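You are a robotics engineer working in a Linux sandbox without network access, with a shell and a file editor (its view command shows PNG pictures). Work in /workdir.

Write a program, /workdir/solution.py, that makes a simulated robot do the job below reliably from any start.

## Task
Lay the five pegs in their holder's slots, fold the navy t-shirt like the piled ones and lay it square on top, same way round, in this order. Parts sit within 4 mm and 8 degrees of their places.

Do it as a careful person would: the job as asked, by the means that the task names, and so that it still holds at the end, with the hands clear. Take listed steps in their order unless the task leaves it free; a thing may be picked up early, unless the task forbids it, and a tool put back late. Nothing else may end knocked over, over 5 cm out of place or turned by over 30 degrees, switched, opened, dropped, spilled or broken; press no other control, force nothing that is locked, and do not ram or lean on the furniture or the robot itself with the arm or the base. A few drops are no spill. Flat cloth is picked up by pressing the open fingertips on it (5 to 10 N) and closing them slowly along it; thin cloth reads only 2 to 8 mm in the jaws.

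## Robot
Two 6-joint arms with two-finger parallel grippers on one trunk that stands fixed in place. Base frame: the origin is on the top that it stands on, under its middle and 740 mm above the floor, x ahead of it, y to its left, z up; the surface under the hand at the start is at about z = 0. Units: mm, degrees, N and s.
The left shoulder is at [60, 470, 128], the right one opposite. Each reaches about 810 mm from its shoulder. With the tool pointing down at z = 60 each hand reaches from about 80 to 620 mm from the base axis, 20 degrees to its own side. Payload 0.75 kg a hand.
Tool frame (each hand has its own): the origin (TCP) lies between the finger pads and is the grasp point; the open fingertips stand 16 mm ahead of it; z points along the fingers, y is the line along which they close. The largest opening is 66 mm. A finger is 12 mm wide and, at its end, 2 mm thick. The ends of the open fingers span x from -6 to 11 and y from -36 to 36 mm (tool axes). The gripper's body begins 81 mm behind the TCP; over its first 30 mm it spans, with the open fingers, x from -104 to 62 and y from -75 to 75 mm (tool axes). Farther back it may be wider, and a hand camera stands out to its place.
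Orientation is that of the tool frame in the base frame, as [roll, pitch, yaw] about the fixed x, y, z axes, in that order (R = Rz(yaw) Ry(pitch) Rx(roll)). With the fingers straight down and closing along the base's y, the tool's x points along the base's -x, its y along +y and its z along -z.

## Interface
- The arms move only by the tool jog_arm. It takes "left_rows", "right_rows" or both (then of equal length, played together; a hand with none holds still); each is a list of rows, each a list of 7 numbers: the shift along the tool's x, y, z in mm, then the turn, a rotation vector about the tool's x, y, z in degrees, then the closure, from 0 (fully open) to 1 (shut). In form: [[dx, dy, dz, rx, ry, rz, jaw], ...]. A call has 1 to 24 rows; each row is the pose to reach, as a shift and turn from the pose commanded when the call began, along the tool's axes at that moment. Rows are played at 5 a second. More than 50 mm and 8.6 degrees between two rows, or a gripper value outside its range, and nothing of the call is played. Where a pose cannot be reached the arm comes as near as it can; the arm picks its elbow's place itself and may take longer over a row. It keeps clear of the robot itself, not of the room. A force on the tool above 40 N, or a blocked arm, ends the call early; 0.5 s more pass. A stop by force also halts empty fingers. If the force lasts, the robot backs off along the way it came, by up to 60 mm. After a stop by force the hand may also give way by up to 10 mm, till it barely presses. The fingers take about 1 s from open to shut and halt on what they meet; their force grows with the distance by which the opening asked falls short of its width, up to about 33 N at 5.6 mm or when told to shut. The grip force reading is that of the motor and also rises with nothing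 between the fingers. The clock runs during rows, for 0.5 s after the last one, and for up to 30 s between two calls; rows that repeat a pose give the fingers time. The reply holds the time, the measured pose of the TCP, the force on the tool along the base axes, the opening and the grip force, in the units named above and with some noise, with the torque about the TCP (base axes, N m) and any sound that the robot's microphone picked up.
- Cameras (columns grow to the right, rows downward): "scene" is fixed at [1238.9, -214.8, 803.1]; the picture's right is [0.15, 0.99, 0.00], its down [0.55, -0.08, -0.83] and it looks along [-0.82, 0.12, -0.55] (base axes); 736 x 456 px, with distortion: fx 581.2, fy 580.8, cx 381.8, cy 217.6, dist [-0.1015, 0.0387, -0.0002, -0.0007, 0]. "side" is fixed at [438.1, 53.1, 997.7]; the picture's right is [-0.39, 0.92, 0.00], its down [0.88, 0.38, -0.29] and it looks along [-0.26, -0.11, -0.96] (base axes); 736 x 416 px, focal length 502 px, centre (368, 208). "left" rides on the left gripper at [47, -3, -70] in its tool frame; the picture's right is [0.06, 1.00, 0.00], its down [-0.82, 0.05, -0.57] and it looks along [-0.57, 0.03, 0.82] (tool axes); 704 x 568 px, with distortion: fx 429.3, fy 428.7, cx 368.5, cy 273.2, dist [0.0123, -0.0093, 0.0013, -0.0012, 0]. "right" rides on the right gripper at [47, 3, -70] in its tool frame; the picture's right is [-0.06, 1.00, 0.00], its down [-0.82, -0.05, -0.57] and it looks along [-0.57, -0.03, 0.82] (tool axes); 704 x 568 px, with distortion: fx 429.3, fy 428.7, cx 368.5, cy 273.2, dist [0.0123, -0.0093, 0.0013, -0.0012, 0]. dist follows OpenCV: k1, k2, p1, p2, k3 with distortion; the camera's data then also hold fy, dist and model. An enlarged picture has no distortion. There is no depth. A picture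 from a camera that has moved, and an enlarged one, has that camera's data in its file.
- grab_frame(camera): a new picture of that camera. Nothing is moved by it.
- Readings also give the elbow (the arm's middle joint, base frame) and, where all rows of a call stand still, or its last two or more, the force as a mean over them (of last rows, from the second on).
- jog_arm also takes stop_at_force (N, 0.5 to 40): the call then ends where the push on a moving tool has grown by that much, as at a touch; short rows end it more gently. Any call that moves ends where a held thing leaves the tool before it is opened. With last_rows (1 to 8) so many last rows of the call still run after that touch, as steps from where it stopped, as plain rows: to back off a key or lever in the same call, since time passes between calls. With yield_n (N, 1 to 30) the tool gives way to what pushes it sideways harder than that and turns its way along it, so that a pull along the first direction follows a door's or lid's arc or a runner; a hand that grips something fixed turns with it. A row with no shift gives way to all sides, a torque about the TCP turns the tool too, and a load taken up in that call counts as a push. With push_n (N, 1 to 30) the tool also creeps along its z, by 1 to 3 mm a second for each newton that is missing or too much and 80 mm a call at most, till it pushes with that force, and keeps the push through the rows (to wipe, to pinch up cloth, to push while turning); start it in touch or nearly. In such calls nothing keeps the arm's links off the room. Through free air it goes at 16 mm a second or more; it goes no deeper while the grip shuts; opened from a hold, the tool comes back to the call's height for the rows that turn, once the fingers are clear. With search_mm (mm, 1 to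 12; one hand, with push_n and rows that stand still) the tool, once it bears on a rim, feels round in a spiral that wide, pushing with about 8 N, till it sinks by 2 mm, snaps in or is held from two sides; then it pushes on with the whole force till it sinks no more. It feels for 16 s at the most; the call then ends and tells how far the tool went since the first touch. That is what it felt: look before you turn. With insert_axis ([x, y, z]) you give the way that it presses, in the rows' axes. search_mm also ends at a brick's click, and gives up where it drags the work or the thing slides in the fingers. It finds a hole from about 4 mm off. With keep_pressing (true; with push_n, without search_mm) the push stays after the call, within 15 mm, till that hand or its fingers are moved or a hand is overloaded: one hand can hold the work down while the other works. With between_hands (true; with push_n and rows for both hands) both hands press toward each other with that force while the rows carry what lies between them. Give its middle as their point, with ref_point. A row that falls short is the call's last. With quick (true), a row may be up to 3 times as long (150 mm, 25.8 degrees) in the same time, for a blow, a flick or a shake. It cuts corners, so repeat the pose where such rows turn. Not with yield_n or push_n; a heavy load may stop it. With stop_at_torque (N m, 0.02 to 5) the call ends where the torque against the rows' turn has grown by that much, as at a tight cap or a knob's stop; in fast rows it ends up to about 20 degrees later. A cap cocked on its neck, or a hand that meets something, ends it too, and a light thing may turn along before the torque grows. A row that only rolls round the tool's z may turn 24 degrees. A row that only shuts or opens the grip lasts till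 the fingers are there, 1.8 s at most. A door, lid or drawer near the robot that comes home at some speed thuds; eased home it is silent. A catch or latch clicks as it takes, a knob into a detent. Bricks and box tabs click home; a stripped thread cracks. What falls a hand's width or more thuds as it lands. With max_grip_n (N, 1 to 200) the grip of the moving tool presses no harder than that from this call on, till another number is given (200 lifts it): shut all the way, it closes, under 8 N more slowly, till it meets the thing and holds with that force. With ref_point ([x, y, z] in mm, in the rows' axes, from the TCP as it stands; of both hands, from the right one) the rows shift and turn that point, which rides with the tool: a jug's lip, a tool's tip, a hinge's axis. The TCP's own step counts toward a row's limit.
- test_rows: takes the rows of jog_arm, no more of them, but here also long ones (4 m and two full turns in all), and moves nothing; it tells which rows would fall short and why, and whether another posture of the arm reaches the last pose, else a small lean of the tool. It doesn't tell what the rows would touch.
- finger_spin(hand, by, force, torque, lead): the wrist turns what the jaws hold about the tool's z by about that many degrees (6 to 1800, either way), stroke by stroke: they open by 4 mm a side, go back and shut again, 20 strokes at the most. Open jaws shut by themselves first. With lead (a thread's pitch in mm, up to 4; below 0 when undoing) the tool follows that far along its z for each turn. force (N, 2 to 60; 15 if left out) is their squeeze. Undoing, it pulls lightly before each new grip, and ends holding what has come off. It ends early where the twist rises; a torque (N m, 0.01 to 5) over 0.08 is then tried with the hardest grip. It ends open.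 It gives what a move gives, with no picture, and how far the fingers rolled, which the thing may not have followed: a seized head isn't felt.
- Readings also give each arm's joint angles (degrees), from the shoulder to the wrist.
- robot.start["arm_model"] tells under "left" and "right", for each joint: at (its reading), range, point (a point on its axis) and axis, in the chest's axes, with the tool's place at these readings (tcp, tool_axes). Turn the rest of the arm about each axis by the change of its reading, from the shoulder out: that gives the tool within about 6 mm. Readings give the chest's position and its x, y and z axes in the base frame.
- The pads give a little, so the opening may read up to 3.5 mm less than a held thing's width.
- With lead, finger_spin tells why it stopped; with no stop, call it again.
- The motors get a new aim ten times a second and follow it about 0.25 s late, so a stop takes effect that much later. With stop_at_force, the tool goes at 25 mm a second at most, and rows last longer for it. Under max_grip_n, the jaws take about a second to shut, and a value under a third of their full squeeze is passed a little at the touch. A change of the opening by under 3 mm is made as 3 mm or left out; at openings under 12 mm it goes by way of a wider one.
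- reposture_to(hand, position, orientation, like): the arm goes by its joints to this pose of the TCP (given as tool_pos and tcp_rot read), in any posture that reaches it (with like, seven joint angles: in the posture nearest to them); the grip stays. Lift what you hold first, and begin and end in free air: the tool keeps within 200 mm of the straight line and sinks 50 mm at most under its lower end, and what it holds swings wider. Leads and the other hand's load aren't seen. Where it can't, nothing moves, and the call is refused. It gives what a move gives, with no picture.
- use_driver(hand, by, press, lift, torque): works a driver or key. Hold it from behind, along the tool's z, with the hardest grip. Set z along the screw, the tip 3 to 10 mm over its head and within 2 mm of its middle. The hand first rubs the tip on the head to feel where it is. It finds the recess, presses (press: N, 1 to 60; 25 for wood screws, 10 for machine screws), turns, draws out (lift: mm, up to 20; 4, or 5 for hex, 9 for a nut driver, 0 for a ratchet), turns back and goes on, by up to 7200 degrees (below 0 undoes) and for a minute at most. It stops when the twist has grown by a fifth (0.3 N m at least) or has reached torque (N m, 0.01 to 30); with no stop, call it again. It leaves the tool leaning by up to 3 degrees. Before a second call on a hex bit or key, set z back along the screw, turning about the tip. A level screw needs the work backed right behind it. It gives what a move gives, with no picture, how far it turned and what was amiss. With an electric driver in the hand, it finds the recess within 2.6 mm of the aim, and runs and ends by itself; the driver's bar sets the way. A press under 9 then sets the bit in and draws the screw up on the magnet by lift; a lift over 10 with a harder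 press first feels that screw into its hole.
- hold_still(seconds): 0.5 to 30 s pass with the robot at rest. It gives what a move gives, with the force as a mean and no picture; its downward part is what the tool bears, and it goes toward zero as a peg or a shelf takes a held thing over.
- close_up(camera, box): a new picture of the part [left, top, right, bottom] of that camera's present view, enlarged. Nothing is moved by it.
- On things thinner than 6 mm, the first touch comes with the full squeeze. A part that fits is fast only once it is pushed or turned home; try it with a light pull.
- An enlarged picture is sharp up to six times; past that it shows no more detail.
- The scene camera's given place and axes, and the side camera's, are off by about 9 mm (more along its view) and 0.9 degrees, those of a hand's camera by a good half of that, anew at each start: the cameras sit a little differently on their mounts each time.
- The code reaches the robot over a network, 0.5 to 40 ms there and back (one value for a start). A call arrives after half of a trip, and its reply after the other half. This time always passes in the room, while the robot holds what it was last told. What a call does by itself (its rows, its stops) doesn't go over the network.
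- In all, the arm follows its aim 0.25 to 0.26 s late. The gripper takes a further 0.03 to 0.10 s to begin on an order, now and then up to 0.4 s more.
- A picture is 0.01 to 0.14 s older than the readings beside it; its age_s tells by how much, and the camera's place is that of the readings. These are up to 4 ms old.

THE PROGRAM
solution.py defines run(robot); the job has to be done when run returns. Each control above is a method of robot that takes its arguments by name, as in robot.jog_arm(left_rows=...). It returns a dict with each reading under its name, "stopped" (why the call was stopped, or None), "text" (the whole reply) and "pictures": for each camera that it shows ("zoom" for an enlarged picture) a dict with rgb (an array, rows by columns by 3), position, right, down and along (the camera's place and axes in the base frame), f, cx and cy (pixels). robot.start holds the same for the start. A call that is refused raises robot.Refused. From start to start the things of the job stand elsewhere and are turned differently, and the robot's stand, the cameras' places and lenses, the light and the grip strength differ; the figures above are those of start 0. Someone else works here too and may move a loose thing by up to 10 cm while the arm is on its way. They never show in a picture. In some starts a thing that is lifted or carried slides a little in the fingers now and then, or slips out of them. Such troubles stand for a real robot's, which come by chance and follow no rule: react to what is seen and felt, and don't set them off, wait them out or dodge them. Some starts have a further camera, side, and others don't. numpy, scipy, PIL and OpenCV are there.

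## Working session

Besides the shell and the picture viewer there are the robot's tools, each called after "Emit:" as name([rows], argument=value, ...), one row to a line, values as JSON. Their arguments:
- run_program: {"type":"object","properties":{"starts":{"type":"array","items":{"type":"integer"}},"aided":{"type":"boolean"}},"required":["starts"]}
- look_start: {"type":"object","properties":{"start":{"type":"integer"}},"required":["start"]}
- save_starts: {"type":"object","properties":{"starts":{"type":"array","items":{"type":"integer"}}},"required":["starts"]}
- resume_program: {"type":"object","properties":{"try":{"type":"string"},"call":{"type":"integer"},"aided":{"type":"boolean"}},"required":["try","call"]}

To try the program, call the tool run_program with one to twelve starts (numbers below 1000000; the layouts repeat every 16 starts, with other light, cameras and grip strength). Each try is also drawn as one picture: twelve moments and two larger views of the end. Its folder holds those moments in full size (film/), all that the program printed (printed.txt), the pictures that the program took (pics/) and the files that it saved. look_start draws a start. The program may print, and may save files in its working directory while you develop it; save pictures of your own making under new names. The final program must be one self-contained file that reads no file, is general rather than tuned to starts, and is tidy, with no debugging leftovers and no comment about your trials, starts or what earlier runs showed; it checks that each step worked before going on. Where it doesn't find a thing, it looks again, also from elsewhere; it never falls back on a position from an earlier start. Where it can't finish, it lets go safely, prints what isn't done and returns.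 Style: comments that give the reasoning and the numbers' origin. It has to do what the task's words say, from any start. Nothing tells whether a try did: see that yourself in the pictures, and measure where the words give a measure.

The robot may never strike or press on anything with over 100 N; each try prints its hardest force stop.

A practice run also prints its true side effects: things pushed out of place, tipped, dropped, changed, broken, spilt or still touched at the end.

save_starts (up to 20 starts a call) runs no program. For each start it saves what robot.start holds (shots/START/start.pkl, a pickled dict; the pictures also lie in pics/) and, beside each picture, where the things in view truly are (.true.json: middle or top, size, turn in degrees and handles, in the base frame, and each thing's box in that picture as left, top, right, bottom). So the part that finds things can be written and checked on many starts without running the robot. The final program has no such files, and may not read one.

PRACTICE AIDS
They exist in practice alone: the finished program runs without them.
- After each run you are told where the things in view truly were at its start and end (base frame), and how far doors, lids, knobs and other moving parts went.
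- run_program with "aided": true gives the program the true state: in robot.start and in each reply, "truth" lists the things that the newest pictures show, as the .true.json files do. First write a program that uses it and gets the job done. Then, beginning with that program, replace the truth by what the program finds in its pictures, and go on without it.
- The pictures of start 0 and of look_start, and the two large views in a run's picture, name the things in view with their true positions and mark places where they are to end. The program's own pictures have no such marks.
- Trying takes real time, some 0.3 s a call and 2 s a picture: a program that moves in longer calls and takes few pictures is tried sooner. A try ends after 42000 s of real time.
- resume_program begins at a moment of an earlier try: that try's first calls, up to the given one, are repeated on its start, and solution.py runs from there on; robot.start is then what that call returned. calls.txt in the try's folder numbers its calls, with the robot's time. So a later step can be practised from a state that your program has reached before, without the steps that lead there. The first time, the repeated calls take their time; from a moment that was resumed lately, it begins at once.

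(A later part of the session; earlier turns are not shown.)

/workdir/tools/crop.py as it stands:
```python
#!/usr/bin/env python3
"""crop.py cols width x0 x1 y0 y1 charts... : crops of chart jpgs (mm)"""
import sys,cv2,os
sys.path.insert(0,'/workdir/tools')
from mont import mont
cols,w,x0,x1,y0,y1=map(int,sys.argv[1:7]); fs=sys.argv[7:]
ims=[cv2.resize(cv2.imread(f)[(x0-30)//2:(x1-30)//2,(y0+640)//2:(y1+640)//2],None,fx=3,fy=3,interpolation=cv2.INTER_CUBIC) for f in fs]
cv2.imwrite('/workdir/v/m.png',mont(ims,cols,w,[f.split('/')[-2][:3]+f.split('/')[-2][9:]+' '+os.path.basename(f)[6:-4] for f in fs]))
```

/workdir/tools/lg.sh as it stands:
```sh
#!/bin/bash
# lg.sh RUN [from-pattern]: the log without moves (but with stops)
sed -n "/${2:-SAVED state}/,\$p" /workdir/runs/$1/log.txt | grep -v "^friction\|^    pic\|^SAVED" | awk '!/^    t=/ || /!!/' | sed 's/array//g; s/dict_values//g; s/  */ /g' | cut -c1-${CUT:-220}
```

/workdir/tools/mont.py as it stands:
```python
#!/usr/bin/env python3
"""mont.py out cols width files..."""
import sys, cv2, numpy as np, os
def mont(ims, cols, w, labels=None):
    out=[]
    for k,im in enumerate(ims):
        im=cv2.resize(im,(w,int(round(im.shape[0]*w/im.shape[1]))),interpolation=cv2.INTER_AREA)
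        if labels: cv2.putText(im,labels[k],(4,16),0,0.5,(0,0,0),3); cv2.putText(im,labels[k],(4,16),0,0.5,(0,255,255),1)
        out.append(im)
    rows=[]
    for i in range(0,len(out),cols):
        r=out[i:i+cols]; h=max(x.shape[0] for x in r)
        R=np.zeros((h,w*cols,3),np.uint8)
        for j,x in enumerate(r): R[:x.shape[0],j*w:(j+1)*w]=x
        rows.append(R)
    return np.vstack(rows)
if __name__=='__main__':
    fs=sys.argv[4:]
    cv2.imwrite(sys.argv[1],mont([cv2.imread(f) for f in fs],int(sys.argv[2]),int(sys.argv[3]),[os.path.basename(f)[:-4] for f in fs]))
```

View /workdir/v/m.png

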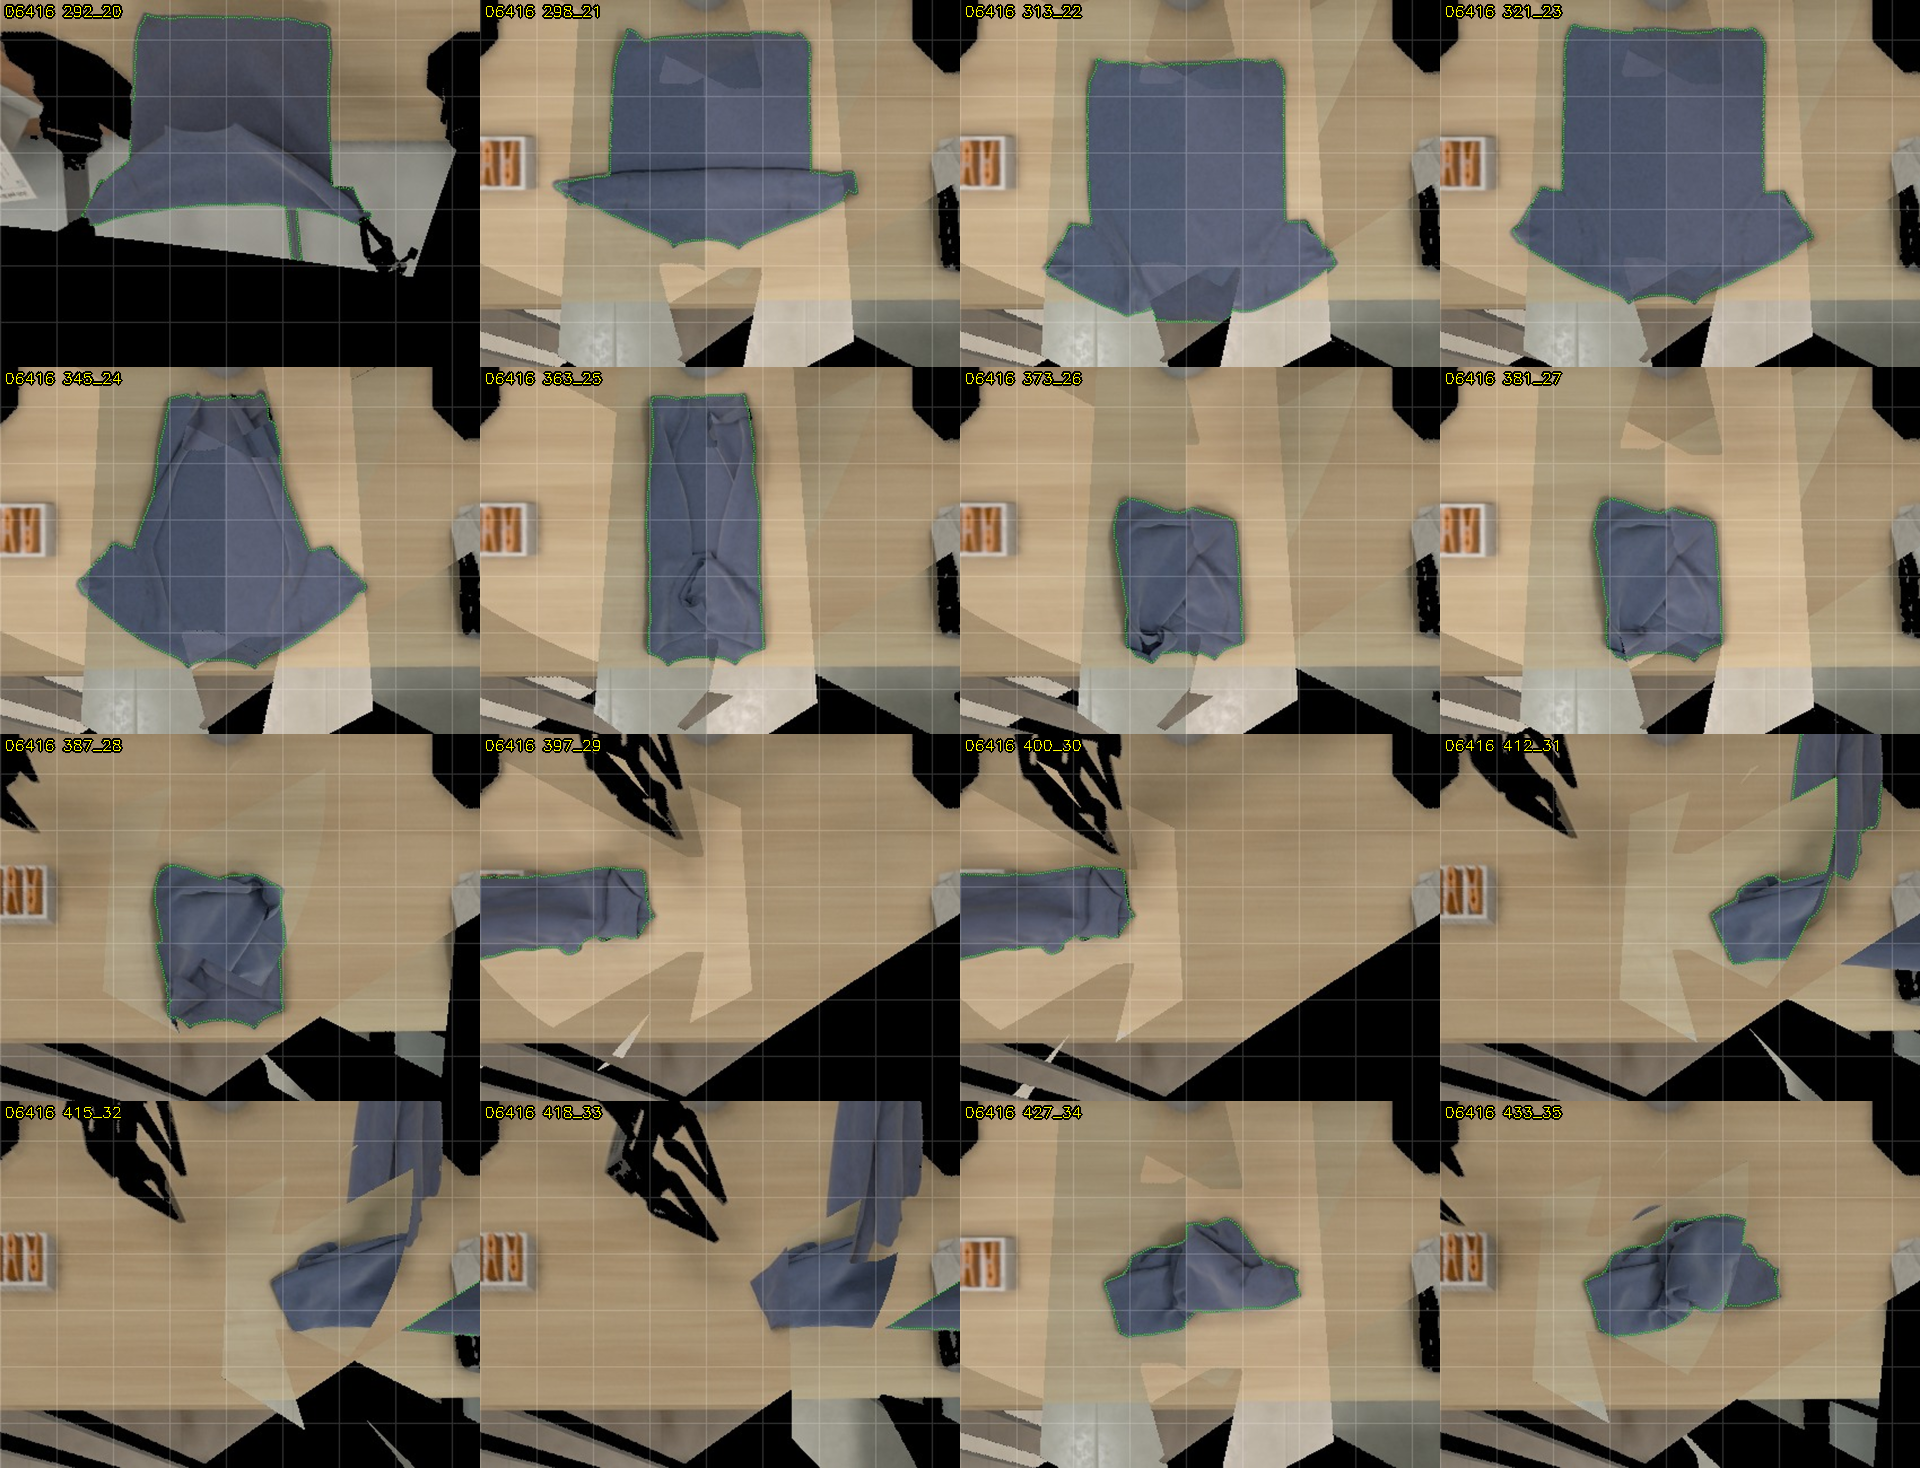

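```bash
cd /workdir && sed -n '/DONE sides/,/DONE bad/p' runs/064_start16/log.txt | sed 's/  */ /g' | cut -c1-200 | head -40;  CUT=200 tools/lg.sh 064_start19 "DONE room" | head -120; ls runs/064_start19/chart_* | tr '\n' ' ' | sed 's|runs/064_start19/chart_||g'
```

```text
==== DONE sides t 617.5 w 4817
friction [3.2 5.4 3. 2.1 1.5 3. ] [-0.4 -0.7 0.3 -0.4 -0.3 0.4]
SAVED sides1 after call 363
 t=620.9 w=4828 #364 n=12 l tip=[88.9 66.8 12.9] miss=[ 1. 1. -3.1] F=[-1.1 -1. 2.1] w=39.6
 t=620.9 w=4828 #364 n=12 r tip=[ 94.7 -89.3 14.8] miss=[ 2.5 -0.9 -1.2] F=[1. 0.5 1.4] w=39.6
 t=621.6 w=4853 #365 n=1 l tip=[89.3 64.4 6.8] miss=[ 1.4 -1.4 -0.2] F=[-0.8 0.6 7.1] w=39.6
 t=621.6 w=4853 #365 n=1 r tip=[ 93.3 -88.6 5.7] miss=[ 1.2 -0.3 -1.3] F=[0.4 0.8 3.1] w=39.6
 t=624.3 w=4943 #366 n=5 l tip=[89.6 60.8 6.4] miss=[ 1.7 -5. -0.6] F=[0.3 3.2 9. ] w=15.6
 t=624.3 w=4943 #366 n=5 r tip=[ 93.6 -83.7 4.6] miss=[ 1.5 4.7 -2.4] F=[-0.4 -0.3 7.2] w=13.8
 t=625.2 w=4972 #367 n=2 l tip=[91.9 60.4 6.8] miss=[ 2.3 -0.4 0.4] F=[1.2 2.1 3.9] w=1.5
 t=625.2 w=4972 #367 n=2 r tip=[ 94.4 -83.7 5. ] miss=[ 0.8 -0. 0.4] F=[-0.2 -1.6 1.2] w=2.7
 pinch [('left', 1.5, array([91.9, 60.4, 6.8]), array([ 4. , -5.3]), 28), ('right', 2.7, array([ 94.4, -83.7, 5. ]), array([2.3, 4.6]), 28)]
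 held dict_values([array([-460.4, 70. ]), array([-460.6, -74.1])])
 t=630.6 w=5106 #368 n=24 l tip=[524.8 80.4 30. ] miss=[-0.2 -0.4 -2. ] F=[-8.9 3.8 0.1] w=0.0
 t=630.6 w=5106 #368 n=24 r tip=[525. -82.5 28. ] miss=[-3.2 0.9 -4. ] F=[-9. -4.1 0.1] w=2.7
 t=633.0 w=5160 #369 n=8 l tip=[542. 79.8 93.1] miss=[-3. -1.3 -8.9] F=[ 9.9 -5.1 -0.7] w=29.7
 t=633.0 w=5160 #369 n=8 r tip=[546.5 -79.6 91.8] miss=[ -1.6 3.4 -10.2] F=[ 2. 1.7 -1.2] w=30.3
 t=635.9 w=5166 #370 n=12 l tip=[336.5 223.8 354.9] miss=[ 1.5 -1.2 -5.1] F=[-2.8 0.9 -4. ] w=65.7
 t=635.9 w=5166 #370 n=12 r tip=[ 337.7 -221.5 353.7] miss=[ 2.7 3.5 -6.3] F=[1.7 0.2 0.1] w=66.0
 pic 371 left
 pic 372 right
 pic 373 scene
CHECK [530. -1.9] 3.6 [10.5 17.7 24.2 45.6] TRUE [[514, -68, 41], [270, -102, 2], [440, -31, 22], [447, 32, 18]] [542, -8, 2] 0.31 top 48.0
PRINT Shirt: the shirt is not folded square
 t=638.3 w=5170 #374 n=7 l tip=[334.6 223.8 431.3] miss=[-0.4 -1.2 1.3] F=[-2.3 0.3 -3.6] w=43.8
 t=641.6 w=5173 #375 n=14 l tip=[270.6 499.3 300.4] miss=[ 0.6 -0.7 0.4] F=[2.6 0.7 2.7] w=66.0
 t=643.8 w=5174 #376 n=7 r tip=[ 335.9 -221.8 429.8] miss=[ 0.9 3.2 -0.2] F=[-1.9 -0.7 -2.9] w=44.4
 t=647.1 w=5176 #377 n=14 r tip=[ 273. -498.9 300.5] miss=[3. 1.1 0.5] F=[2.5 0.2 2.7] w=66.0
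 t=650.9 w=5178 #378 n=16 l tip=[334.7 225.2 358. ] miss=[-0.3 0.2 -2. ] F=[-3.9 3.1 -5.9] w=66.0
 t=650.9 w=5178 #378 n=16 r tip=[ 336. -225.2 358.9] miss=[ 1. -0.2 -1.1] F=[-3. -2.8 -4.8] w=66.0
 pic 379 left
 pic 380 right
 pic 381 scene
==== DONE bad t 650.9 w 5181
==== DONE room t 313.9 w 367
 corner right [372.6 103.4] [371. 111.2] TRUE [[416, 276, 6], [390, 228, 2], [351, 285, 1], [365, 106, 7]] [322, 213, 2] 0.21 top 80.0
 pinch [('right', 2.1, ([365.1, 141.8, 16.7]), ([-0.9, 5.8]), 28)]
 corner left [330. -10.] [376.8 -43.2] TRUE [[332, -184, 2], [361, -61, 2], [289, -94, 1], [330, -351, 320]] [294, -303, 73] 0.25 top 337.0
 pinch [('left', 4.5, ([385.9, -60. , 6.8]), ([ 5.9, -2. ]), 24)]
 chord 433.07564256434006
 span 477.6832457942753 ([31.20254720416831, 19.11420700155641])
HANG 278 [179.7 72. ] TRUE [[250, 65, 172], [251, 230, 412], [246, 186, 187], [261, -261, 414]] [237, -89, 212] 0.19 top 441.0
 corner left [210. 165.] [334.5 193.8] TRUE [[353, 75, 2], [470, 240, 2], [340, 186, 1], [487, -255, 40]] [370, -87, 2] 0.45 top 54.0
 corner left [334.5 193.8] [334.5 193.8] TRUE [[353, 75, 2], [470, 240, 2], [340, 186, 1], [486, -255, 39]] [370, -87, 2] 0.45 top 54.0
 pinch [('left', 3.8, ([364.9, 184.9, 5.6]), ([ 4.9, -1.1]), 24)]
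 span 465.17963697156233 ([31.20254720416831, 31.617815824269357])
HANG 329 [ 49.6 114.2] TRUE [[242, -138, 50], [255, 182, 75], [256, 230, 414], [260, -256, 418]] [241, -18, 302] 0.16 top 431.0
 corner left [210. 165.] [211.1 186.2] TRUE [[216, -136, 2], [212, 181, 2], [497, 243, 9], [488, -248, 40]] [432, -15, 6] 0.66 top 54.0
 pinch [('left', 5.2, ([237.9, 175.6, 5.2]), ([ 1.9, -2.4]), 24)]
 span 467.99040400164245 ([31.20254720416831, 28.807048794189274])
HANG 241 [91.1 28.3] TRUE [[224, 51, 161], [250, 233, 405], [246, 121, 86], [260, -256, 414]] [302, -115, 217] 0.18 top 429.0
HANG 240 [83.2 30.4] TRUE [[221, 51, 161], [250, 233, 405], [256, 121, 86], [260, -255, 414]] [308, -115, 219] 0.19 top 429.0
 loose end 468.57142857142856 117.57142857142857 TRUE [[338, 53, 2], [171, 249, 36], [478, 117, 9], [180, -264, 44]] [377, -145, 2] 0.6 top 61.0
 corner left [460. 120.] [468.9 123.9] TRUE [[338, 53, 2], [135, 242, 2], [478, 117, 9], [179, -265, 43]] [377, -145, 2] 0.62 top 57.0
 pinch [('left', 4.5, ([447.4, 118.2, 5.8]), ([1.4, 0.2]), 24)]
 span 474.58307581576 ([31.20254720416831, 22.214376980071656])
HANG 331 [ 47.3 -127. ] TRUE [[251, -137, 48], [248, 191, 70], [260, 247, 410], [260, -258, 415]] [288, -15, 319] 0.16 top 437.0
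 corner right [ 210. -165.] [ 207.9 -129.1] TRUE [[226, -135, 1], [201, 186, 4], [488, 251, 38], [474, -262, 1]] [539, -11, 2] 0.67 top 66.0
 pinch [('right', 6.6, ([ 235. , -117.6, 4.2]), ([5. , 6.4]), 24)]
 span 476.2822481191523 ([29.50337490077601, 22.214376980071656])
HANG 227 [ 93.3 -118. ] TRUE [[259, -256, 420], [236, -36, 185], [260, 248, 413], [257, -139, 92]] [265, 126, 188] 0.15 top 439.0
 loose end 462.8 -126.4 TRUE [[175, -268, 51], [333, -38, 2], [180, 264, 42], [473, -132, 4]] [373, 133, 2] 0.58 top 68.0
 corner right [ 460. -120.] [ 457.8 -140.5] TRUE [[152, -250, 14], [333, -38, 2], [180, 265, 42], [468, -135, 5]] [374, 133, 2] 0.63 top 67.0
 pinch [('right', 3.8, ([ 435.5, -131.3, 7.4]), ([1.5, 4.7]), 24)]
 span 481.6769714316324 ([24.108651588295913, 22.214376980071656])
HANG 337 [ 75.3 -61.9] TRUE [[244, -172, 74], [244, 158, 76], [261, 250, 412], [262, -252, 411]] [276, -3, 301] 0.14 top 438.0
LAID TRUE [[99, -171, 12], [100, 161, 12], [381, 256, 7], [378, -256, 2]] [400, 1, 2] 0.64 top 44.0
 pinch [('left', 4.2, ([391.8, 88.2, 9.4]), ([ 2.8, -2.8]), 30), ('right', 4.9, ([384.3, -84.8, 13.9]), ([3.3, 6.2]), 30)]
DRAWN TRUE [[324, -238, 12], [234, 80, 12], [516, 238, 9], [532, -245, 1]] [584, 9, -18] 0.65 top 36.0
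CHECK [570.6 13.9] 4.7 [ 4.5 12.4 15.1 23.4] TRUE [[131, -202, 12], [89, 138, 12], [453, 262, 9], [456, -252, 2]] [560, 7, 2] 0.93 top 25.0
FACE left [549.5 183.8 244.5] 0.003504753
FACE right [ 545.1 -155.8 226.4] 0.008460999
==== DONE spread t 515.2 w 3763
 hem corner [-460.2 163.1]
 pinch [('left', 2.8, ([ 99.4, 130.8, 4.6]), ([-6. , -0.2]), 24)]
 hem corner [-460.2 -176. ]
 pinch [('right', 2.8, ([ 125.5, -185.6, 3.5]), ([-6.2, 4.5]), 24)]
 cuffs ([([-116.1, 260.2]), ([-157.7, -254.8])]) ([([-127.7, 255. ]), ([-157.2, -256.2])]) TRUE [[130, -47, 10], [124, 11, 13], [440, 258, 9], [456, -252, 2]] [559, 7, 2] 0.79 top 28.0
 pinch [('right', 1.8, ([ 432.6, -235.4, 6. ]), ([4.7, 6.9]), 24)]
 pinch [('left', 3.5, ([419.8, 239.8, 5.2]), ([ 2.2, -4.8]), 24)]
CHECK [567.4 28.8] 7.4 [ 6. 10.7 13.6 19.8] TRUE [[133, -47, 10], [132, 9, 13], [485, -28, 31], [418, 8, 13]] [560, 21, 2] 0.51 top 35.0
==== DONE sides t 585.7 w 4551
 pinch [('left', 2.8, ([98. , 48.2, 7.2]), ([ 3.7, -5.7]), 28), ('right', 3.8, ([ 121.4, -108.5, 2.2]), ([1.7, 7.8]), 28)]
 held ([([-463. , 79.5]), ([-460. , -78.9])])
CHECK [566.3 28.3] 6.2 [ 3.5 7.5 10.2 16.5] TRUE [[584, -49, -2], [546, 92, 5], [476, -28, 26], [409, 10, 16]] [552, 24, 2] 0.27 top 46.0
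==== DONE half t 605.0 w 4917
 pile [310.4 543.5] -8.8 [1.2 2.6 4.8]
 slide pile [310.4 543.5] -8.8 224 TRUE (309,539,-7) (301,554,-10)
 stroke 3 [306.7 501.7] -1
 pile [313.1 503.8] 2.3 [1.1 2.4 3.9]
 slide pile [313.1 503.8] 2.3 216 TRUE (313,500,3) (301,505,0)
 stroke 3 [313. 475.8] -3
 pile [317.1 479.3] 0.2 [1. 2.4 3.3]
 slide pile [317.1 479.3] 0.2 189 TRUE (317,476,2) (307,483,-1)
 stroke 3 [317.6 269.3] 0
 pile [340.2 279.2] 8.0 [2.1 3.7 5.9]
 slide pile [340.2 279.2] 8.0 49 TRUE (343,275,11) (329,281,9)
 stroke 2 [284.5 273. ] 5
 pile [291.6 274.5] 7.9 [ 4.3 9.7 11.1]
 slide pile [291.6 274.5] 7.9 19 TRUE (292,264,10) (287,272,8)
 stroke 3 [293.3 260.6] 6
 pile [297.9 260.5] 7.1 [ 4.1 9.7 11.1]
 slide pile [297.9 260.5] 7.1 5 TRUE (298,250,10) (294,258,8)
CHECK [565.5 28.3] 6.1 [ 3.5 7.6 10.5 18.1] TRUE [[584, -49, -2], [546, 92, 5], [476, -28, 26], [409, 10, 16]] [552, 24, 2] 0.27 top 46.0
==== DONE fetch t 704.1 w 5024
 t=711.0 w=5166 #410 n=5 l tip=[342.4 84.4 10.1] miss=[ 6.4 -4.6 0.1] F=[1. 1. 4.2] w=14.7 !! stopped in row 5 (right hand): the held thing left the tool; the commanded pose is now the measured one ['
 t=711.0 w=5166 #410 n=5 r tip=[372.7 -80. 11.3] miss=[2.5 3.2 1.3] F=[ 0. -1.5 3.8] w=15.0 !! stopped in row 5 (right hand): the held thing left the tool; the commanded pose is now the measured one [
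 pinch [('left', 5.9, ([343.9, 79.2, 18.7]), ([ 7.9, -9.8]), 20), ('right', 6.6, ([374.5, -78.6, 17.9]), ([4.4, 4.6]), 20)]
 held ([([-214.9, 74.3]), ([-201.4, -85.9])]) 225.93572113158385 176.76982160735795
==== DONE stack t 725.2 w 5521
STACK [ -2.4 -29.9 15.6 6.6] [18. 36.6] 15.716648346666602 TRUE [[254, 110, 17], [196, 326, 49], [268, 217, 46], [304, 271, 50]] [181, 238, 43] 0.3 top 82.0 TRUE (298,250,10) (294,258,8) BOX {'corners
PRINT Shirt: the shirt does not lie square on the pile
==== DONE bad t 747.1 w 5544
 slide holder [ 399.1 -392.5] 45.4 -1 TRUE (405,-392,-134)
==== DONE room t 754.1 w 5550
 corner right [261.1 97.1] [262.3 130.7] TRUE [[254, 110, 17], [196, 326, 49], [268, 217, 46], [304, 271, 50]] [181, 238, 43] 0.3 top 82.0
 pinch [('right', 4.5, ([261. , 170. , 56.5]), ([-1., 12.]), 24)]
 pile [297.8 260.9] 6.8 [ 4.2 9.6 11. ]
 slide pile [297.8 260.9] 6.8 157 TRUE (298,250,10) (294,258,8)
 stroke 1 [334. 450.4] -28
 t=796.0 w=6513 #454 n=15 l tip=[256. 289.7 25.6] miss=[ -5.1 -78.5 14.6] F=[-1.8 4. 0.1] w=65.5 !! stopped in row 12 (left hand): the force on the tool changed by as much as was asked; the commanded 
 pile [318.1 380.5] -25.1 [ 2.5 5.4 26.7]
 slide pile [318.1 380.5] -25.1 65 TRUE (320,382,-25) (308,355,-14)
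 stroke 1 [345.5 444.9] -21
 t=808.6 w=6757 #459 n=2 l tip=[266.8 249.7 22. ] miss=[ 0.2 -1.4 11. ] F=[ 0.6 -0.3 1.8] w=65.5 !! stopped in row 2 (left hand): the force on the tool changed by as much as was asked; the commanded p
 pile [349.8 451.4] -20.0 [ 3.8 13.1 20.9]
 slide pile [349.8 451.4] -20.0 -12 TRUE (353,460,-19) (345,435,-10)
 corner left [330. -10.] [ 276.7 -283.3] TRUE [[347, -379, 265], [297, -339, 70], [261, -338, 1], [327, -306, 219]] [319, -368, 232] 0.11 top 355.0
 corner left [ 276.7 -283.3] [ 174. -313.] TRUE [[347, -379, 265], [297, -339, 70], [261, -338, 1], [327, -306, 219]] [319, -368, 232] 0.11 top 355.0
 corner left [ 174. -313.] [ 86.2 -367.2] TRUE [[347, -379, 265], [297, -339, 70], [261, -338, 1], [327, -306, 219]] [319, -368, 232] 0.11 top 355.0
PRINT Shirt: the left hand cannot reach [ 86. -367. 170.]
==== DONE bad t 847.9 w 7238
 slide holder [ 399.1 -392.4] 45.4 -1 TRUE (405,-392,-134)
==== DONE room t 854.9 w 7244
 corner right [ 338.8 -250.8] [ 339.1 -240.7] TRUE [[319, -234, 6], [292, -33, 19], [283, -27, 1], [335, -88, 19]] [274, -162, 5] 0.24 top 72.0
 pinch [('right', 8.0, ([ 335.4, -209.8, 7. ]), ([ 7.4, -1.8]), 24)]
 corner left [330. -10.] [ 286.4 -267.1] TRUE [[322, -339, 309], [305, -335, 132], [282, -307, 1], [342, -294, 255]] [339, -359, 255] 0.1 top 369.0
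 corner left [ 286.4 -267.1] [ 184. -289.2] TRUE [[322, -339, 309], [304, -335, 131], [282, -307, 1], [342, -294, 255]] [339, -359, 255] 0.1 top 369.0
 corner left [ 184. -289.2] [ 71.1 -363.3] TRUE [[321, -339, 308], [304, -335, 131], [282, -307, 1], [342, -294, 255]] [339, -359, 255] 0.1 top 368.0
PRINT Shirt: the left hand cannot reach [ 71. -363. 170.]
==== DONE bad t 905.8 w 8017
 slide holder [ 399.1 -392.6] 45.4 -1 TRUE (405,-392,-134)
==== DONE room t 912.8 w 8023
 corner right [ 321.3 -220.5] [ 333.3 -224.7] TRUE [[303, -211, 6], [275, -47, 11], [292, 10, 1], [348, -116, 19]] [303, -139, 4] 0.24 top 79.0
 pinch [('right', 7.0, ([ 333. , -186. , 8.3]), ([5., 2.]), 24)]
 corner left [330. -10.] [ 298. -263.] TRUE [[316, -319, 318], [313, -310, 143], [285, -290, 17], [361, -281, 237]] [298, -332, 287] 0.1 top 357.0
 corner left [ 298. -263.] [ 196.8 -299.2] TRUE [[316, -319, 318], [312, -312, 143], [282, -293, 17], [360, -282, 237]] [298, -332, 288] 0.1 top 356.0
 corner left [ 196.8 -299.2] [ 92. -371.1] TRUE [[316, -319, 318], [312, -312, 143], [283, -292, 17], [360, -282, 237]] [298, -332, 287] 0.1 top 356.0
PRINT Shirt: the left hand cannot reach [ 92. -371. 170.]
==== DONE bad t 963.6 w 8622
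 pile [350.9 453.7] -20.4 [ 4.1 10.7 23.6]
 slide pile [350.9 453.7] -20.4 97 TRUE (353,460,-19) (345,435,-10)
 stroke 1 [369.5 535.4] -5
 t=978.7 w=8635 #548 n=2 l tip=[323.4 318.9 18.6] miss=[-2.4 4.2 7.6] F=[ 1.1 -0.6 2.2] w=65.8 !! stopped in row 2 (left hand): the force on the tool changed by as much as was asked; the commanded pos
186_01.jpg 197_02.jpg 201_03.jpg 211_04.jpg 219_05.jpg 224_06.jpg 227_07.jpg 235_08.jpg 240_09.jpg 248_10.jpg 250_11.jpg 252_12.jpg 256_13.jpg 264_14.jpg 269_15.jpg 277_16.jpg 279_17.jpg 283_18.jpg 291_19.jpg 297_20.jpg 307_21.jpg 315_22.jpg 339_23.jpg 357_24.jpg 367_25.jpg 370_26.jpg 376_27.jpg 382_28.jpg 388_29.jpg 397_30.jpg 403_31.jpg 407_32.jpg 423_33.jpg 433_34.jpg 439_35.jpg 447_36.jpg 449_37.jpg 457_38.jpg 463_39.jpg 466_40.jpg 469_41.jpg 472_42.jpg 481_43.jpg 487_44.jpg 497_45.jpg 500_46.jpg 503_47.jpg 512_48.jpg 518_49.jpg 528_50.jpg 531_51.jpg 534_52.jpg 543_53.jpg 546_54.jpg 552_55.jpg 559_56.jpg 
```

```bash
cd /workdir && python3 tools/crop.py 4 480 30 680 -400 450 runs/064_start19/chart_{291_19,297_20,307_21,315_22,339_23,357_24,367_25,407_32,423_33,433_34,439_35,466_40,469_41,481_43,497_45,500_46}.jpg
```

```text
(no output)
```

View /workdir/v/m.png

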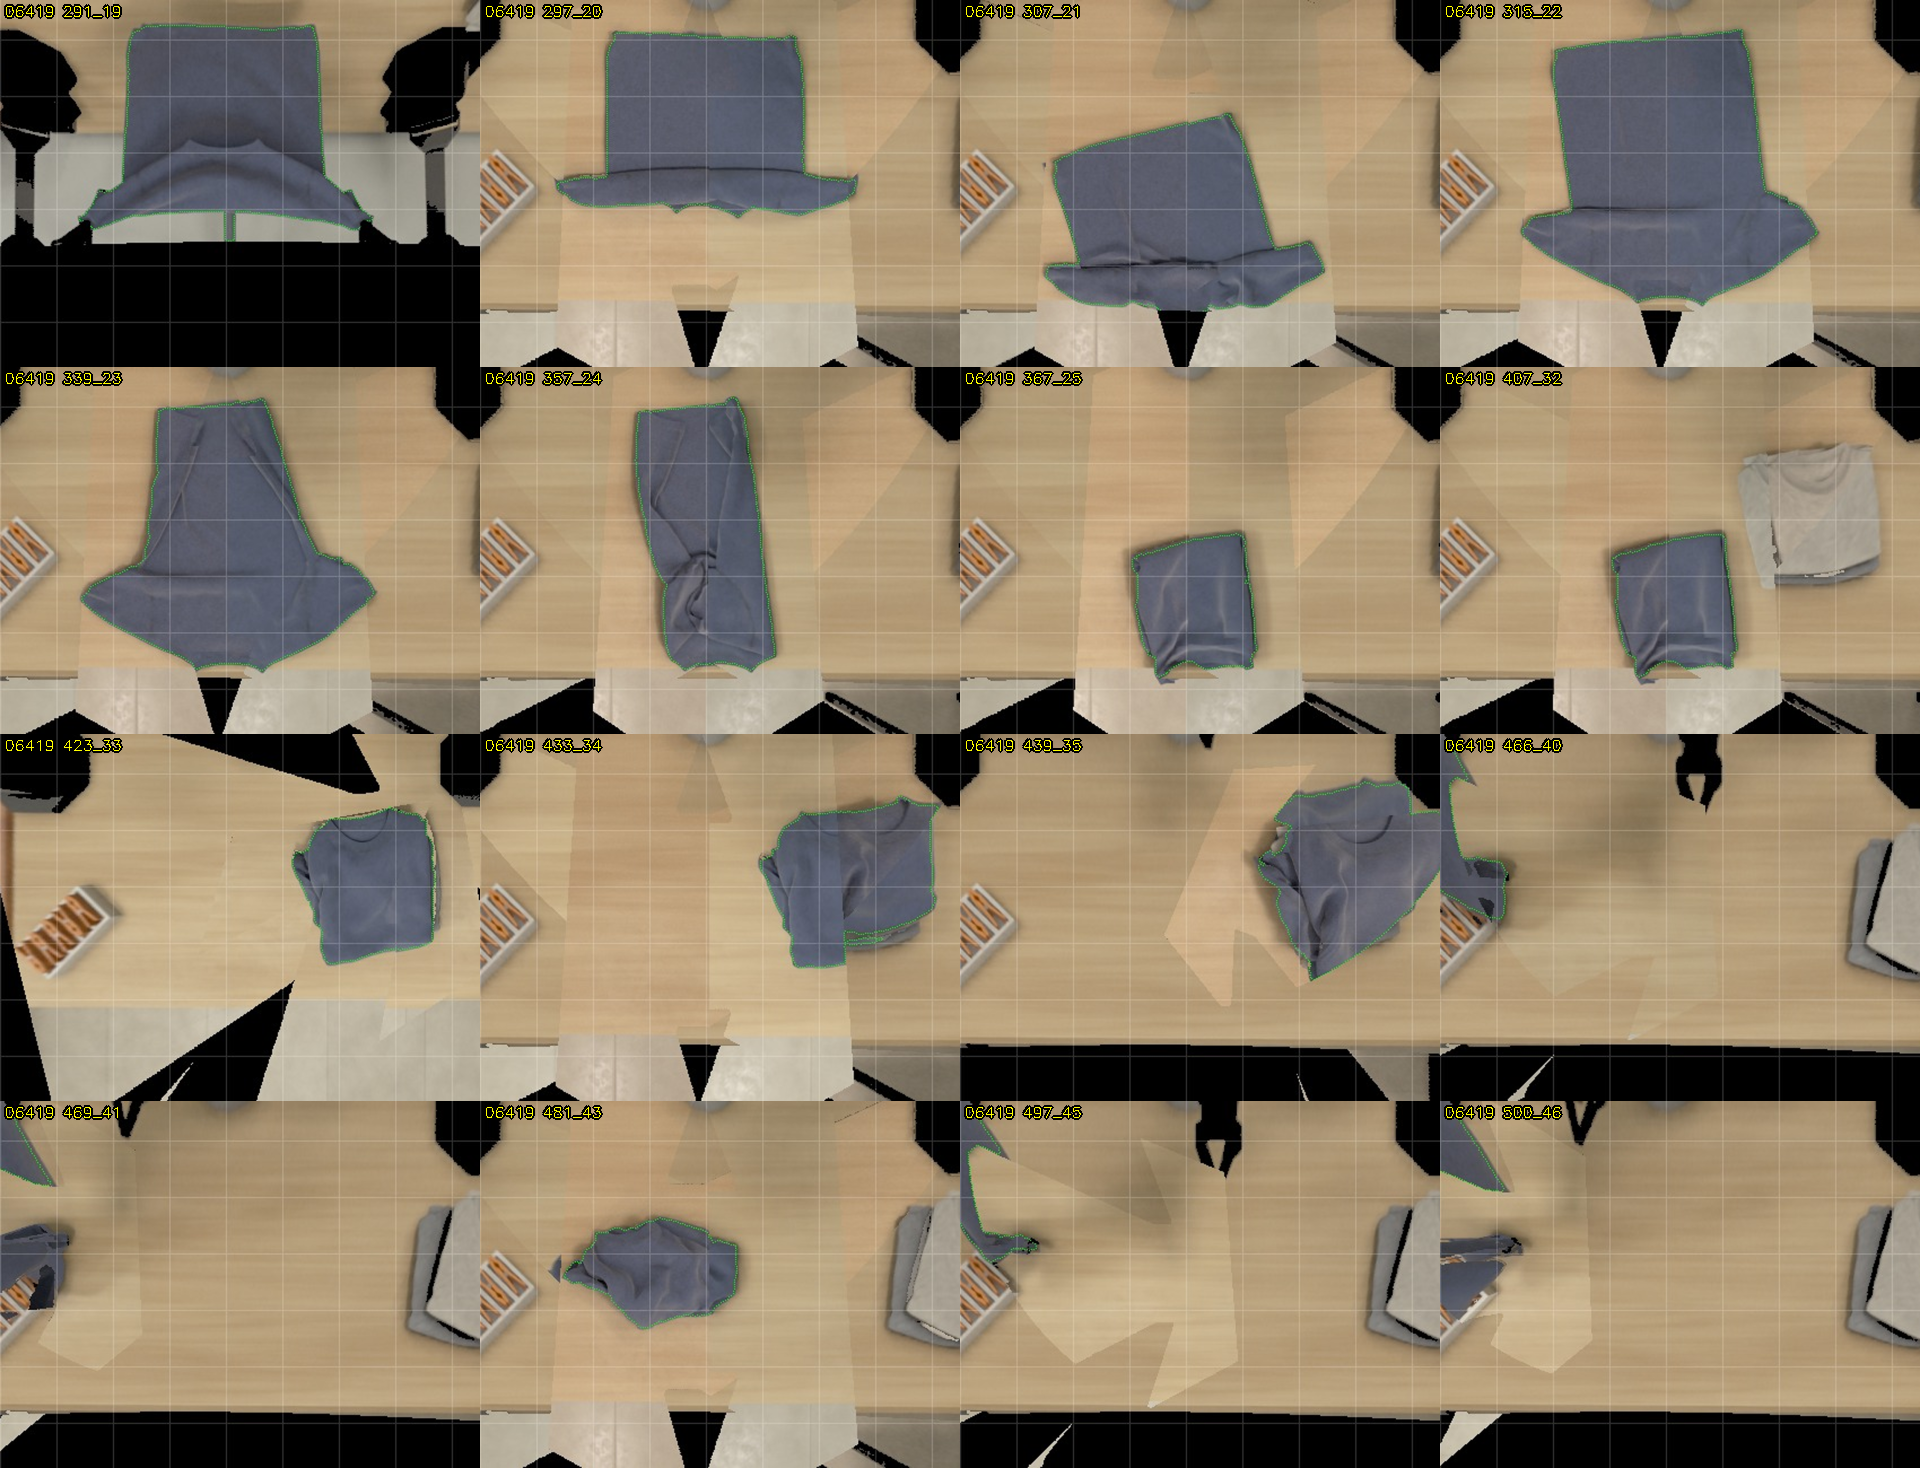

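```bash
cd /workdir && sed -n '/DONE room t 754/,/corner left/p' runs/064_start19/log.txt | sed 's/  */ /g' | cut -c1-150 | grep -v pic | head -50; echo; sed -n '/DONE bad t 963/,$p' runs/064_start19/log.txt | sed 's/  */ /g' | cut -c1-150 | grep -v "pic\|slot" | head -40
```

```text
==== DONE room t 754.1 w 5550
friction [3.9 9.8 6.6 1.9 1.7 4.1] [ 0.5 -3.5 -0.1 0.3 1.8 0. ]
SAVED room1 after call 436
 t=757.7 w=5553 #437 n=14 r tip=[239.8 43.6 161.7] miss=[-1.5 2.4 14.6] F=[0.6 1.9 0.9] w=66.1
 corner right [261.1 97.1] [262.3 130.7] TRUE [[254, 110, 17], [196, 326, 49], [268, 217, 46], [304, 271, 50]] [181, 238, 43] 0.3 top 82.0
 t=760.1 w=5575 #440 n=8 r tip=[265.8 167. 49.7] miss=[ 3.8 9. 33.7] F=[-1. 0.3 15.9] w=46.2
 t=760.8 w=5604 #441 n=1 r tip=[266.5 169.3 49.5] miss=[ 4.5 11.3 42.5] F=[-1. -1.4 19. ] w=45.8
 t=763.6 w=5694 #442 n=5 r tip=[257.3 170.9 50.3] miss=[-4.7 12.9 43.3] F=[-1.1 1.9 8. ] w=15.0
 t=764.6 w=5728 #443 n=2 r tip=[261. 170. 56.5] miss=[ 3.7 -0.9 6.2] F=[0.4 4.8 1.5] w=4.5
 pinch [('right', 4.5, array([261. , 170. , 56.5]), array([-1., 12.]), 24)]
 t=770.1 w=5897 #444 n=24 r tip=[334.9 121. 599.4] miss=[ 4.9 1. -0.6] F=[ 0.9 1. -0.4] w=4.5
 t=775.5 w=6044 #445 n=24 r tip=[ 333.4 -277.8 374.6] miss=[ 3.4 -3.7 4.6] F=[3.5 0.3 3.1] w=4.5
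 t=776.5 w=6068 #446 n=2 r tip=[ 330.5 -338.8 335.1] miss=[ 0.5 -3.8 5.1] F=[ 4. -0.6 1.7] w=4.5
 t=780.1 w=6144 #448 n=15 l tip=[278.8 408. 297.4] miss=[-0.7 0.2 3.7] F=[ 1.1 -0.6 -0.5] w=65.5
 pile [297.8 260.9] 6.8 [ 4.2 9.6 11. ]
 slide pile [297.8 260.9] 6.8 157 TRUE (298,250,10) (294,258,8)
 stroke 1 [334. 450.4] -28
 t=783.4 w=6216 #450 n=11 l tip=[290.4 114.5 61.6] miss=[ 0.9 -5.4 5.6] F=[0.8 0. 2. ] w=65.5
 t=785.7 w=6265 #451 n=2 l tip=[291.7 114.9 17.5] miss=[ 2.2 -5. 6.5] F=[ 0.4 -0.8 1.8] w=65.5
 t=786.4 w=6284 #452 n=1 l tip=[290.2 118.1 13.3] miss=[ 0.7 -1.8 2.3] F=[ 0.7 -0.1 0.5] w=65.5
 t=787.2 w=6299 #453 n=1 l tip=[290. 118.7 13.2] miss=[ 0.5 -1.3 2.2] F=[-0.3 -0.7 1.5] w=65.5
 t=796.0 w=6513 #454 n=15 l tip=[256. 289.7 25.6] miss=[ -5.1 -78.5 14.6] F=[-1.8 4. 0.1] w=65.5 !! stopped in row 12 (left hand): the force on the to
 t=797.3 w=6539 #455 n=4 l tip=[244.4 262.1 155. ] miss=[ 0.3 -5.6 5. ] F=[ 0.6 1.3 -2.1] w=65.5
 t=801.0 w=6613 #456 n=16 l tip=[250.2 515.3 308.5] miss=[-0.8 -2.4 -2.8] F=[-0.5 -0.8 -1.7] w=65.5
 pile [318.1 380.5] -25.1 [ 2.5 5.4 26.7]
 slide pile [318.1 380.5] -25.1 65 TRUE (320,382,-25) (308,355,-14)
 stroke 1 [345.5 444.9] -21
 t=806.1 w=6717 #458 n=18 l tip=[267.5 248.7 54.7] miss=[ 0.9 -2.4 -1.3] F=[ 0.1 -0.2 1.3] w=65.5
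 t=808.6 w=6757 #459 n=2 l tip=[266.8 249.7 22. ] miss=[ 0.2 -1.4 11. ] F=[ 0.6 -0.3 1.8] w=65.5 !! stopped in row 2 (left hand): the force on the too
 t=813.4 w=6852 #460 n=6 l tip=[312.5 327.3 23.7] miss=[ -2.5 -14.7 12.7] F=[ -3. -11.4 17.1] w=65.8
 t=814.9 w=6876 #461 n=5 l tip=[307.5 319.1 158.2] miss=[1.4 0.5 8.2] F=[ 0.8 0.4 -1.6] w=65.5
 t=818.8 w=6927 #462 n=17 l tip=[252.9 493.2 313.2] miss=[-1.3 -0.6 0.8] F=[-1.3 -1.4 -1.7] w=65.5
 pile [349.8 451.4] -20.0 [ 3.8 13.1 20.9]
 slide pile [349.8 451.4] -20.0 -12 TRUE (353,460,-19) (345,435,-10)
 t=822.3 w=6963 #464 n=14 l tip=[332.9 44.4 157.1] miss=[2.9 2.9 5.8] F=[-4.7 6.1 -1.8] w=65.5
 corner left [330. -10.] [ 276.7 -283.3] TRUE [[347, -379, 265], [297, -339, 70], [261, -338, 1], [327, -306, 219]] [319, -368, 232] 0.11 top 355.0

==== DONE bad t 963.6 w 8622
friction [3.9 9.8 6.6 1.9 1.7 4.1] [ 0.5 -3.5 -0.1 0.3 1.8 0. ]
SAVED bad4 after call 543
 t=967.3 w=8624 #544 n=14 r tip=[ 264.1 -498.3 301.2] miss=[-5.9 1.7 1.2] F=[2.6 0.1 2.6] w=64.0
 t=970.7 w=8627 #545 n=14 l tip=[254.3 500.6 316.6] miss=[-3.6 1.4 4.2] F=[-0.9 -1. -0.4] w=66.1
 pile [350.9 453.7] -20.4 [ 4.1 10.7 23.6]
 slide pile [350.9 453.7] -20.4 97 TRUE (353,460,-19) (345,435,-10)
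 stroke 1 [369.5 535.4] -5
 t=976.0 w=8632 #547 n=18 l tip=[324.1 319.4 56.1] miss=[-1.7 4.8 0.1] F=[0. 0. 1.4] w=66.1
 t=978.7 w=8635 #548 n=2 l tip=[323.4 318.9 18.6] miss=[-2.4 4.2 7.6] F=[ 1.1 -0.6 2.2] w=65.8 !! stopped in row 2 (left hand): the force on the tool 
 t=984.5 w=8647 #549 n=7 l tip=[386.9 411.7 19. ] miss=[ 2.4 -14.8 8. ] F=[-5.7 -7.5 15.7] w=66.1
 t=986.0 w=8648 #550 n=5 l tip=[383.4 400.3 156.7] miss=[ 1.2 -1.4 6.7] F=[-0.5 0.2 -1.6] w=66.1
 t=989.9 w=8651 #551 n=17 l tip=[237. 553.5 301.1] miss=[0.1 1.3 0.4] F=[ 0.2 0.1 -1.2] w=66.1
 pile [392.4 540.8] -11.5 [ 4.5 12.3 20.8]
 slide pile [392.4 540.8] -11.5 78 TRUE (395,548,-11) (391,520,-2)
 stroke 2 [309.5 553.9] -6
 t=994.2 w=8655 #553 n=13 l tip=[539.5 517.6 53.1] miss=[-5.5 -0.6 -2.9] F=[-0.3 -1.1 0.8] w=66.1
 t=996.4 w=8657 #554 n=2 l tip=[542.9 517.4 7.5] miss=[-2.1 -0.8 -3.5] F=[2.5 0.7 0.2] w=66.1
 t=997.3 w=8658 #555 n=1 l tip=[544.6 518.1 10.7] miss=[-0.4 -0.1 -0.3] F=[-2.9 -0.1 0.7] w=66.1
 t=1002.7 w=8666 #556 n=7 l tip=[435.3 544.6 21.7] miss=[ 3.7 -3.8 10.7] F=[ 7.1 -0.8 5.9] w=66.1
 t=1004.2 w=8668 #557 n=5 l tip=[457.9 547.5 156.5] miss=[1.4 1.9 6.5] F=[ 0. -0.8 -3.2] w=66.1
 t=1006.7 w=8669 #558 n=10 l tip=[222.9 593.8 319.3] miss=[0.4 2.8 4. ] F=[ 0.5 -1.5 -0.2] w=66.1
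 pile [314. 555.2] -5.8 [ 5.6 8.7 16. ]
 slide pile [314. 555.2] -5.8 10 TRUE (311,559,-7) (322,529,0)
 t=1008.2 w=8671 #560 n=4 l tip=[265.9 503.8 305.9] miss=[-4.1 3.8 5.9] F=[2.5 0.8 2.1] w=66.1
 t=1010.1 w=8672 #561 n=7 r tip=[ 309.1 -411.5 180.2] miss=[-2.3 1.1 2.2] F=[0.5 0.4 1.8] w=64.0
 slide holder [ 398.7 -392.7] 45.4 293 TRUE (405,-392,-134)
 stroke 1 [ 189.3 -186.3] 45
 t=1016.3 w=8678 #563 n=22 r tip=[ 480.6 -472.2 50.6] miss=[-3.6 4.7 -2.9] F=[0.1 0. 1.6] w=54.9
 t=1018.6 w=8680 #564 n=2 r tip=[ 478.8 -472.8 4.8] miss=[-5.3 4.2 -3.7] F=[0.9 0. 1.8] w=54.9
 t=1019.3 w=8680 #565 n=1 r tip=[ 479. -472.9 5.1] miss=[-5.1 4.1 -3.4] F=[-5.3 0.8 2.5] w=54.9
 t=1020.0 w=8681 #566 n=1 r tip=[ 483. -477.7 6.4] miss=[-1.1 -0.8 -2.1] F=[ 0.2 -0.2 -2.5] w=54.9
 t=1034.3 w=8707 #567 n=22 r tip=[ 252.4 -244.6 11.5] miss=[0.4 3.5 3. ] F=[ 4.9 2.2 -1.6] w=54.9
 t=1035.8 w=8709 #568 n=5 r tip=[ 269. -263.5 151.9] miss=[-0.8 2.2 1.9] F=[ 0. -0.6 -2. ] w=54.9
 t=1039.0 w=8711 #569 n=13 r tip=[ 150.3 -265.6 181.3] miss=[-1.7 2.6 3.3] F=[-0.6 -0.4 0.8] w=64.0
 slide holder [ 181. -181.7] 45.7 11 TRUE (186,-183,-134)
 t=1040.9 w=8713 #571 n=6 r tip=[ 126.1 -234.2 151.5] miss=[-1.4 2.2 0.2] F=[0.9 1. 0.2] w=64.0
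 t=1044.7 w=8717 #573 n=16 r tip=[ 232.3 -235.2 148.9] miss=[-3. 0.5 -2.4] F=[-0.9 -0.8 -0.7] w=64.0
filled [np.True_, np.True_, np.True_, np.True_, np.True_] [ 180.6 -182.2 0. ] 45.6 TRUE 0,-65,z14,t0 0,70,z14,t0 -1,0,z14,t0 0,-32,z14,t0 -1,34,z14,t0
 t=1050.0 w=8721 #575 n=20 r tip=[ 269.1 -499.8 298.2] miss=[-0.9 0.2 -1.8] F=[-2.7 -0.8 -3.8] w=64.0
```

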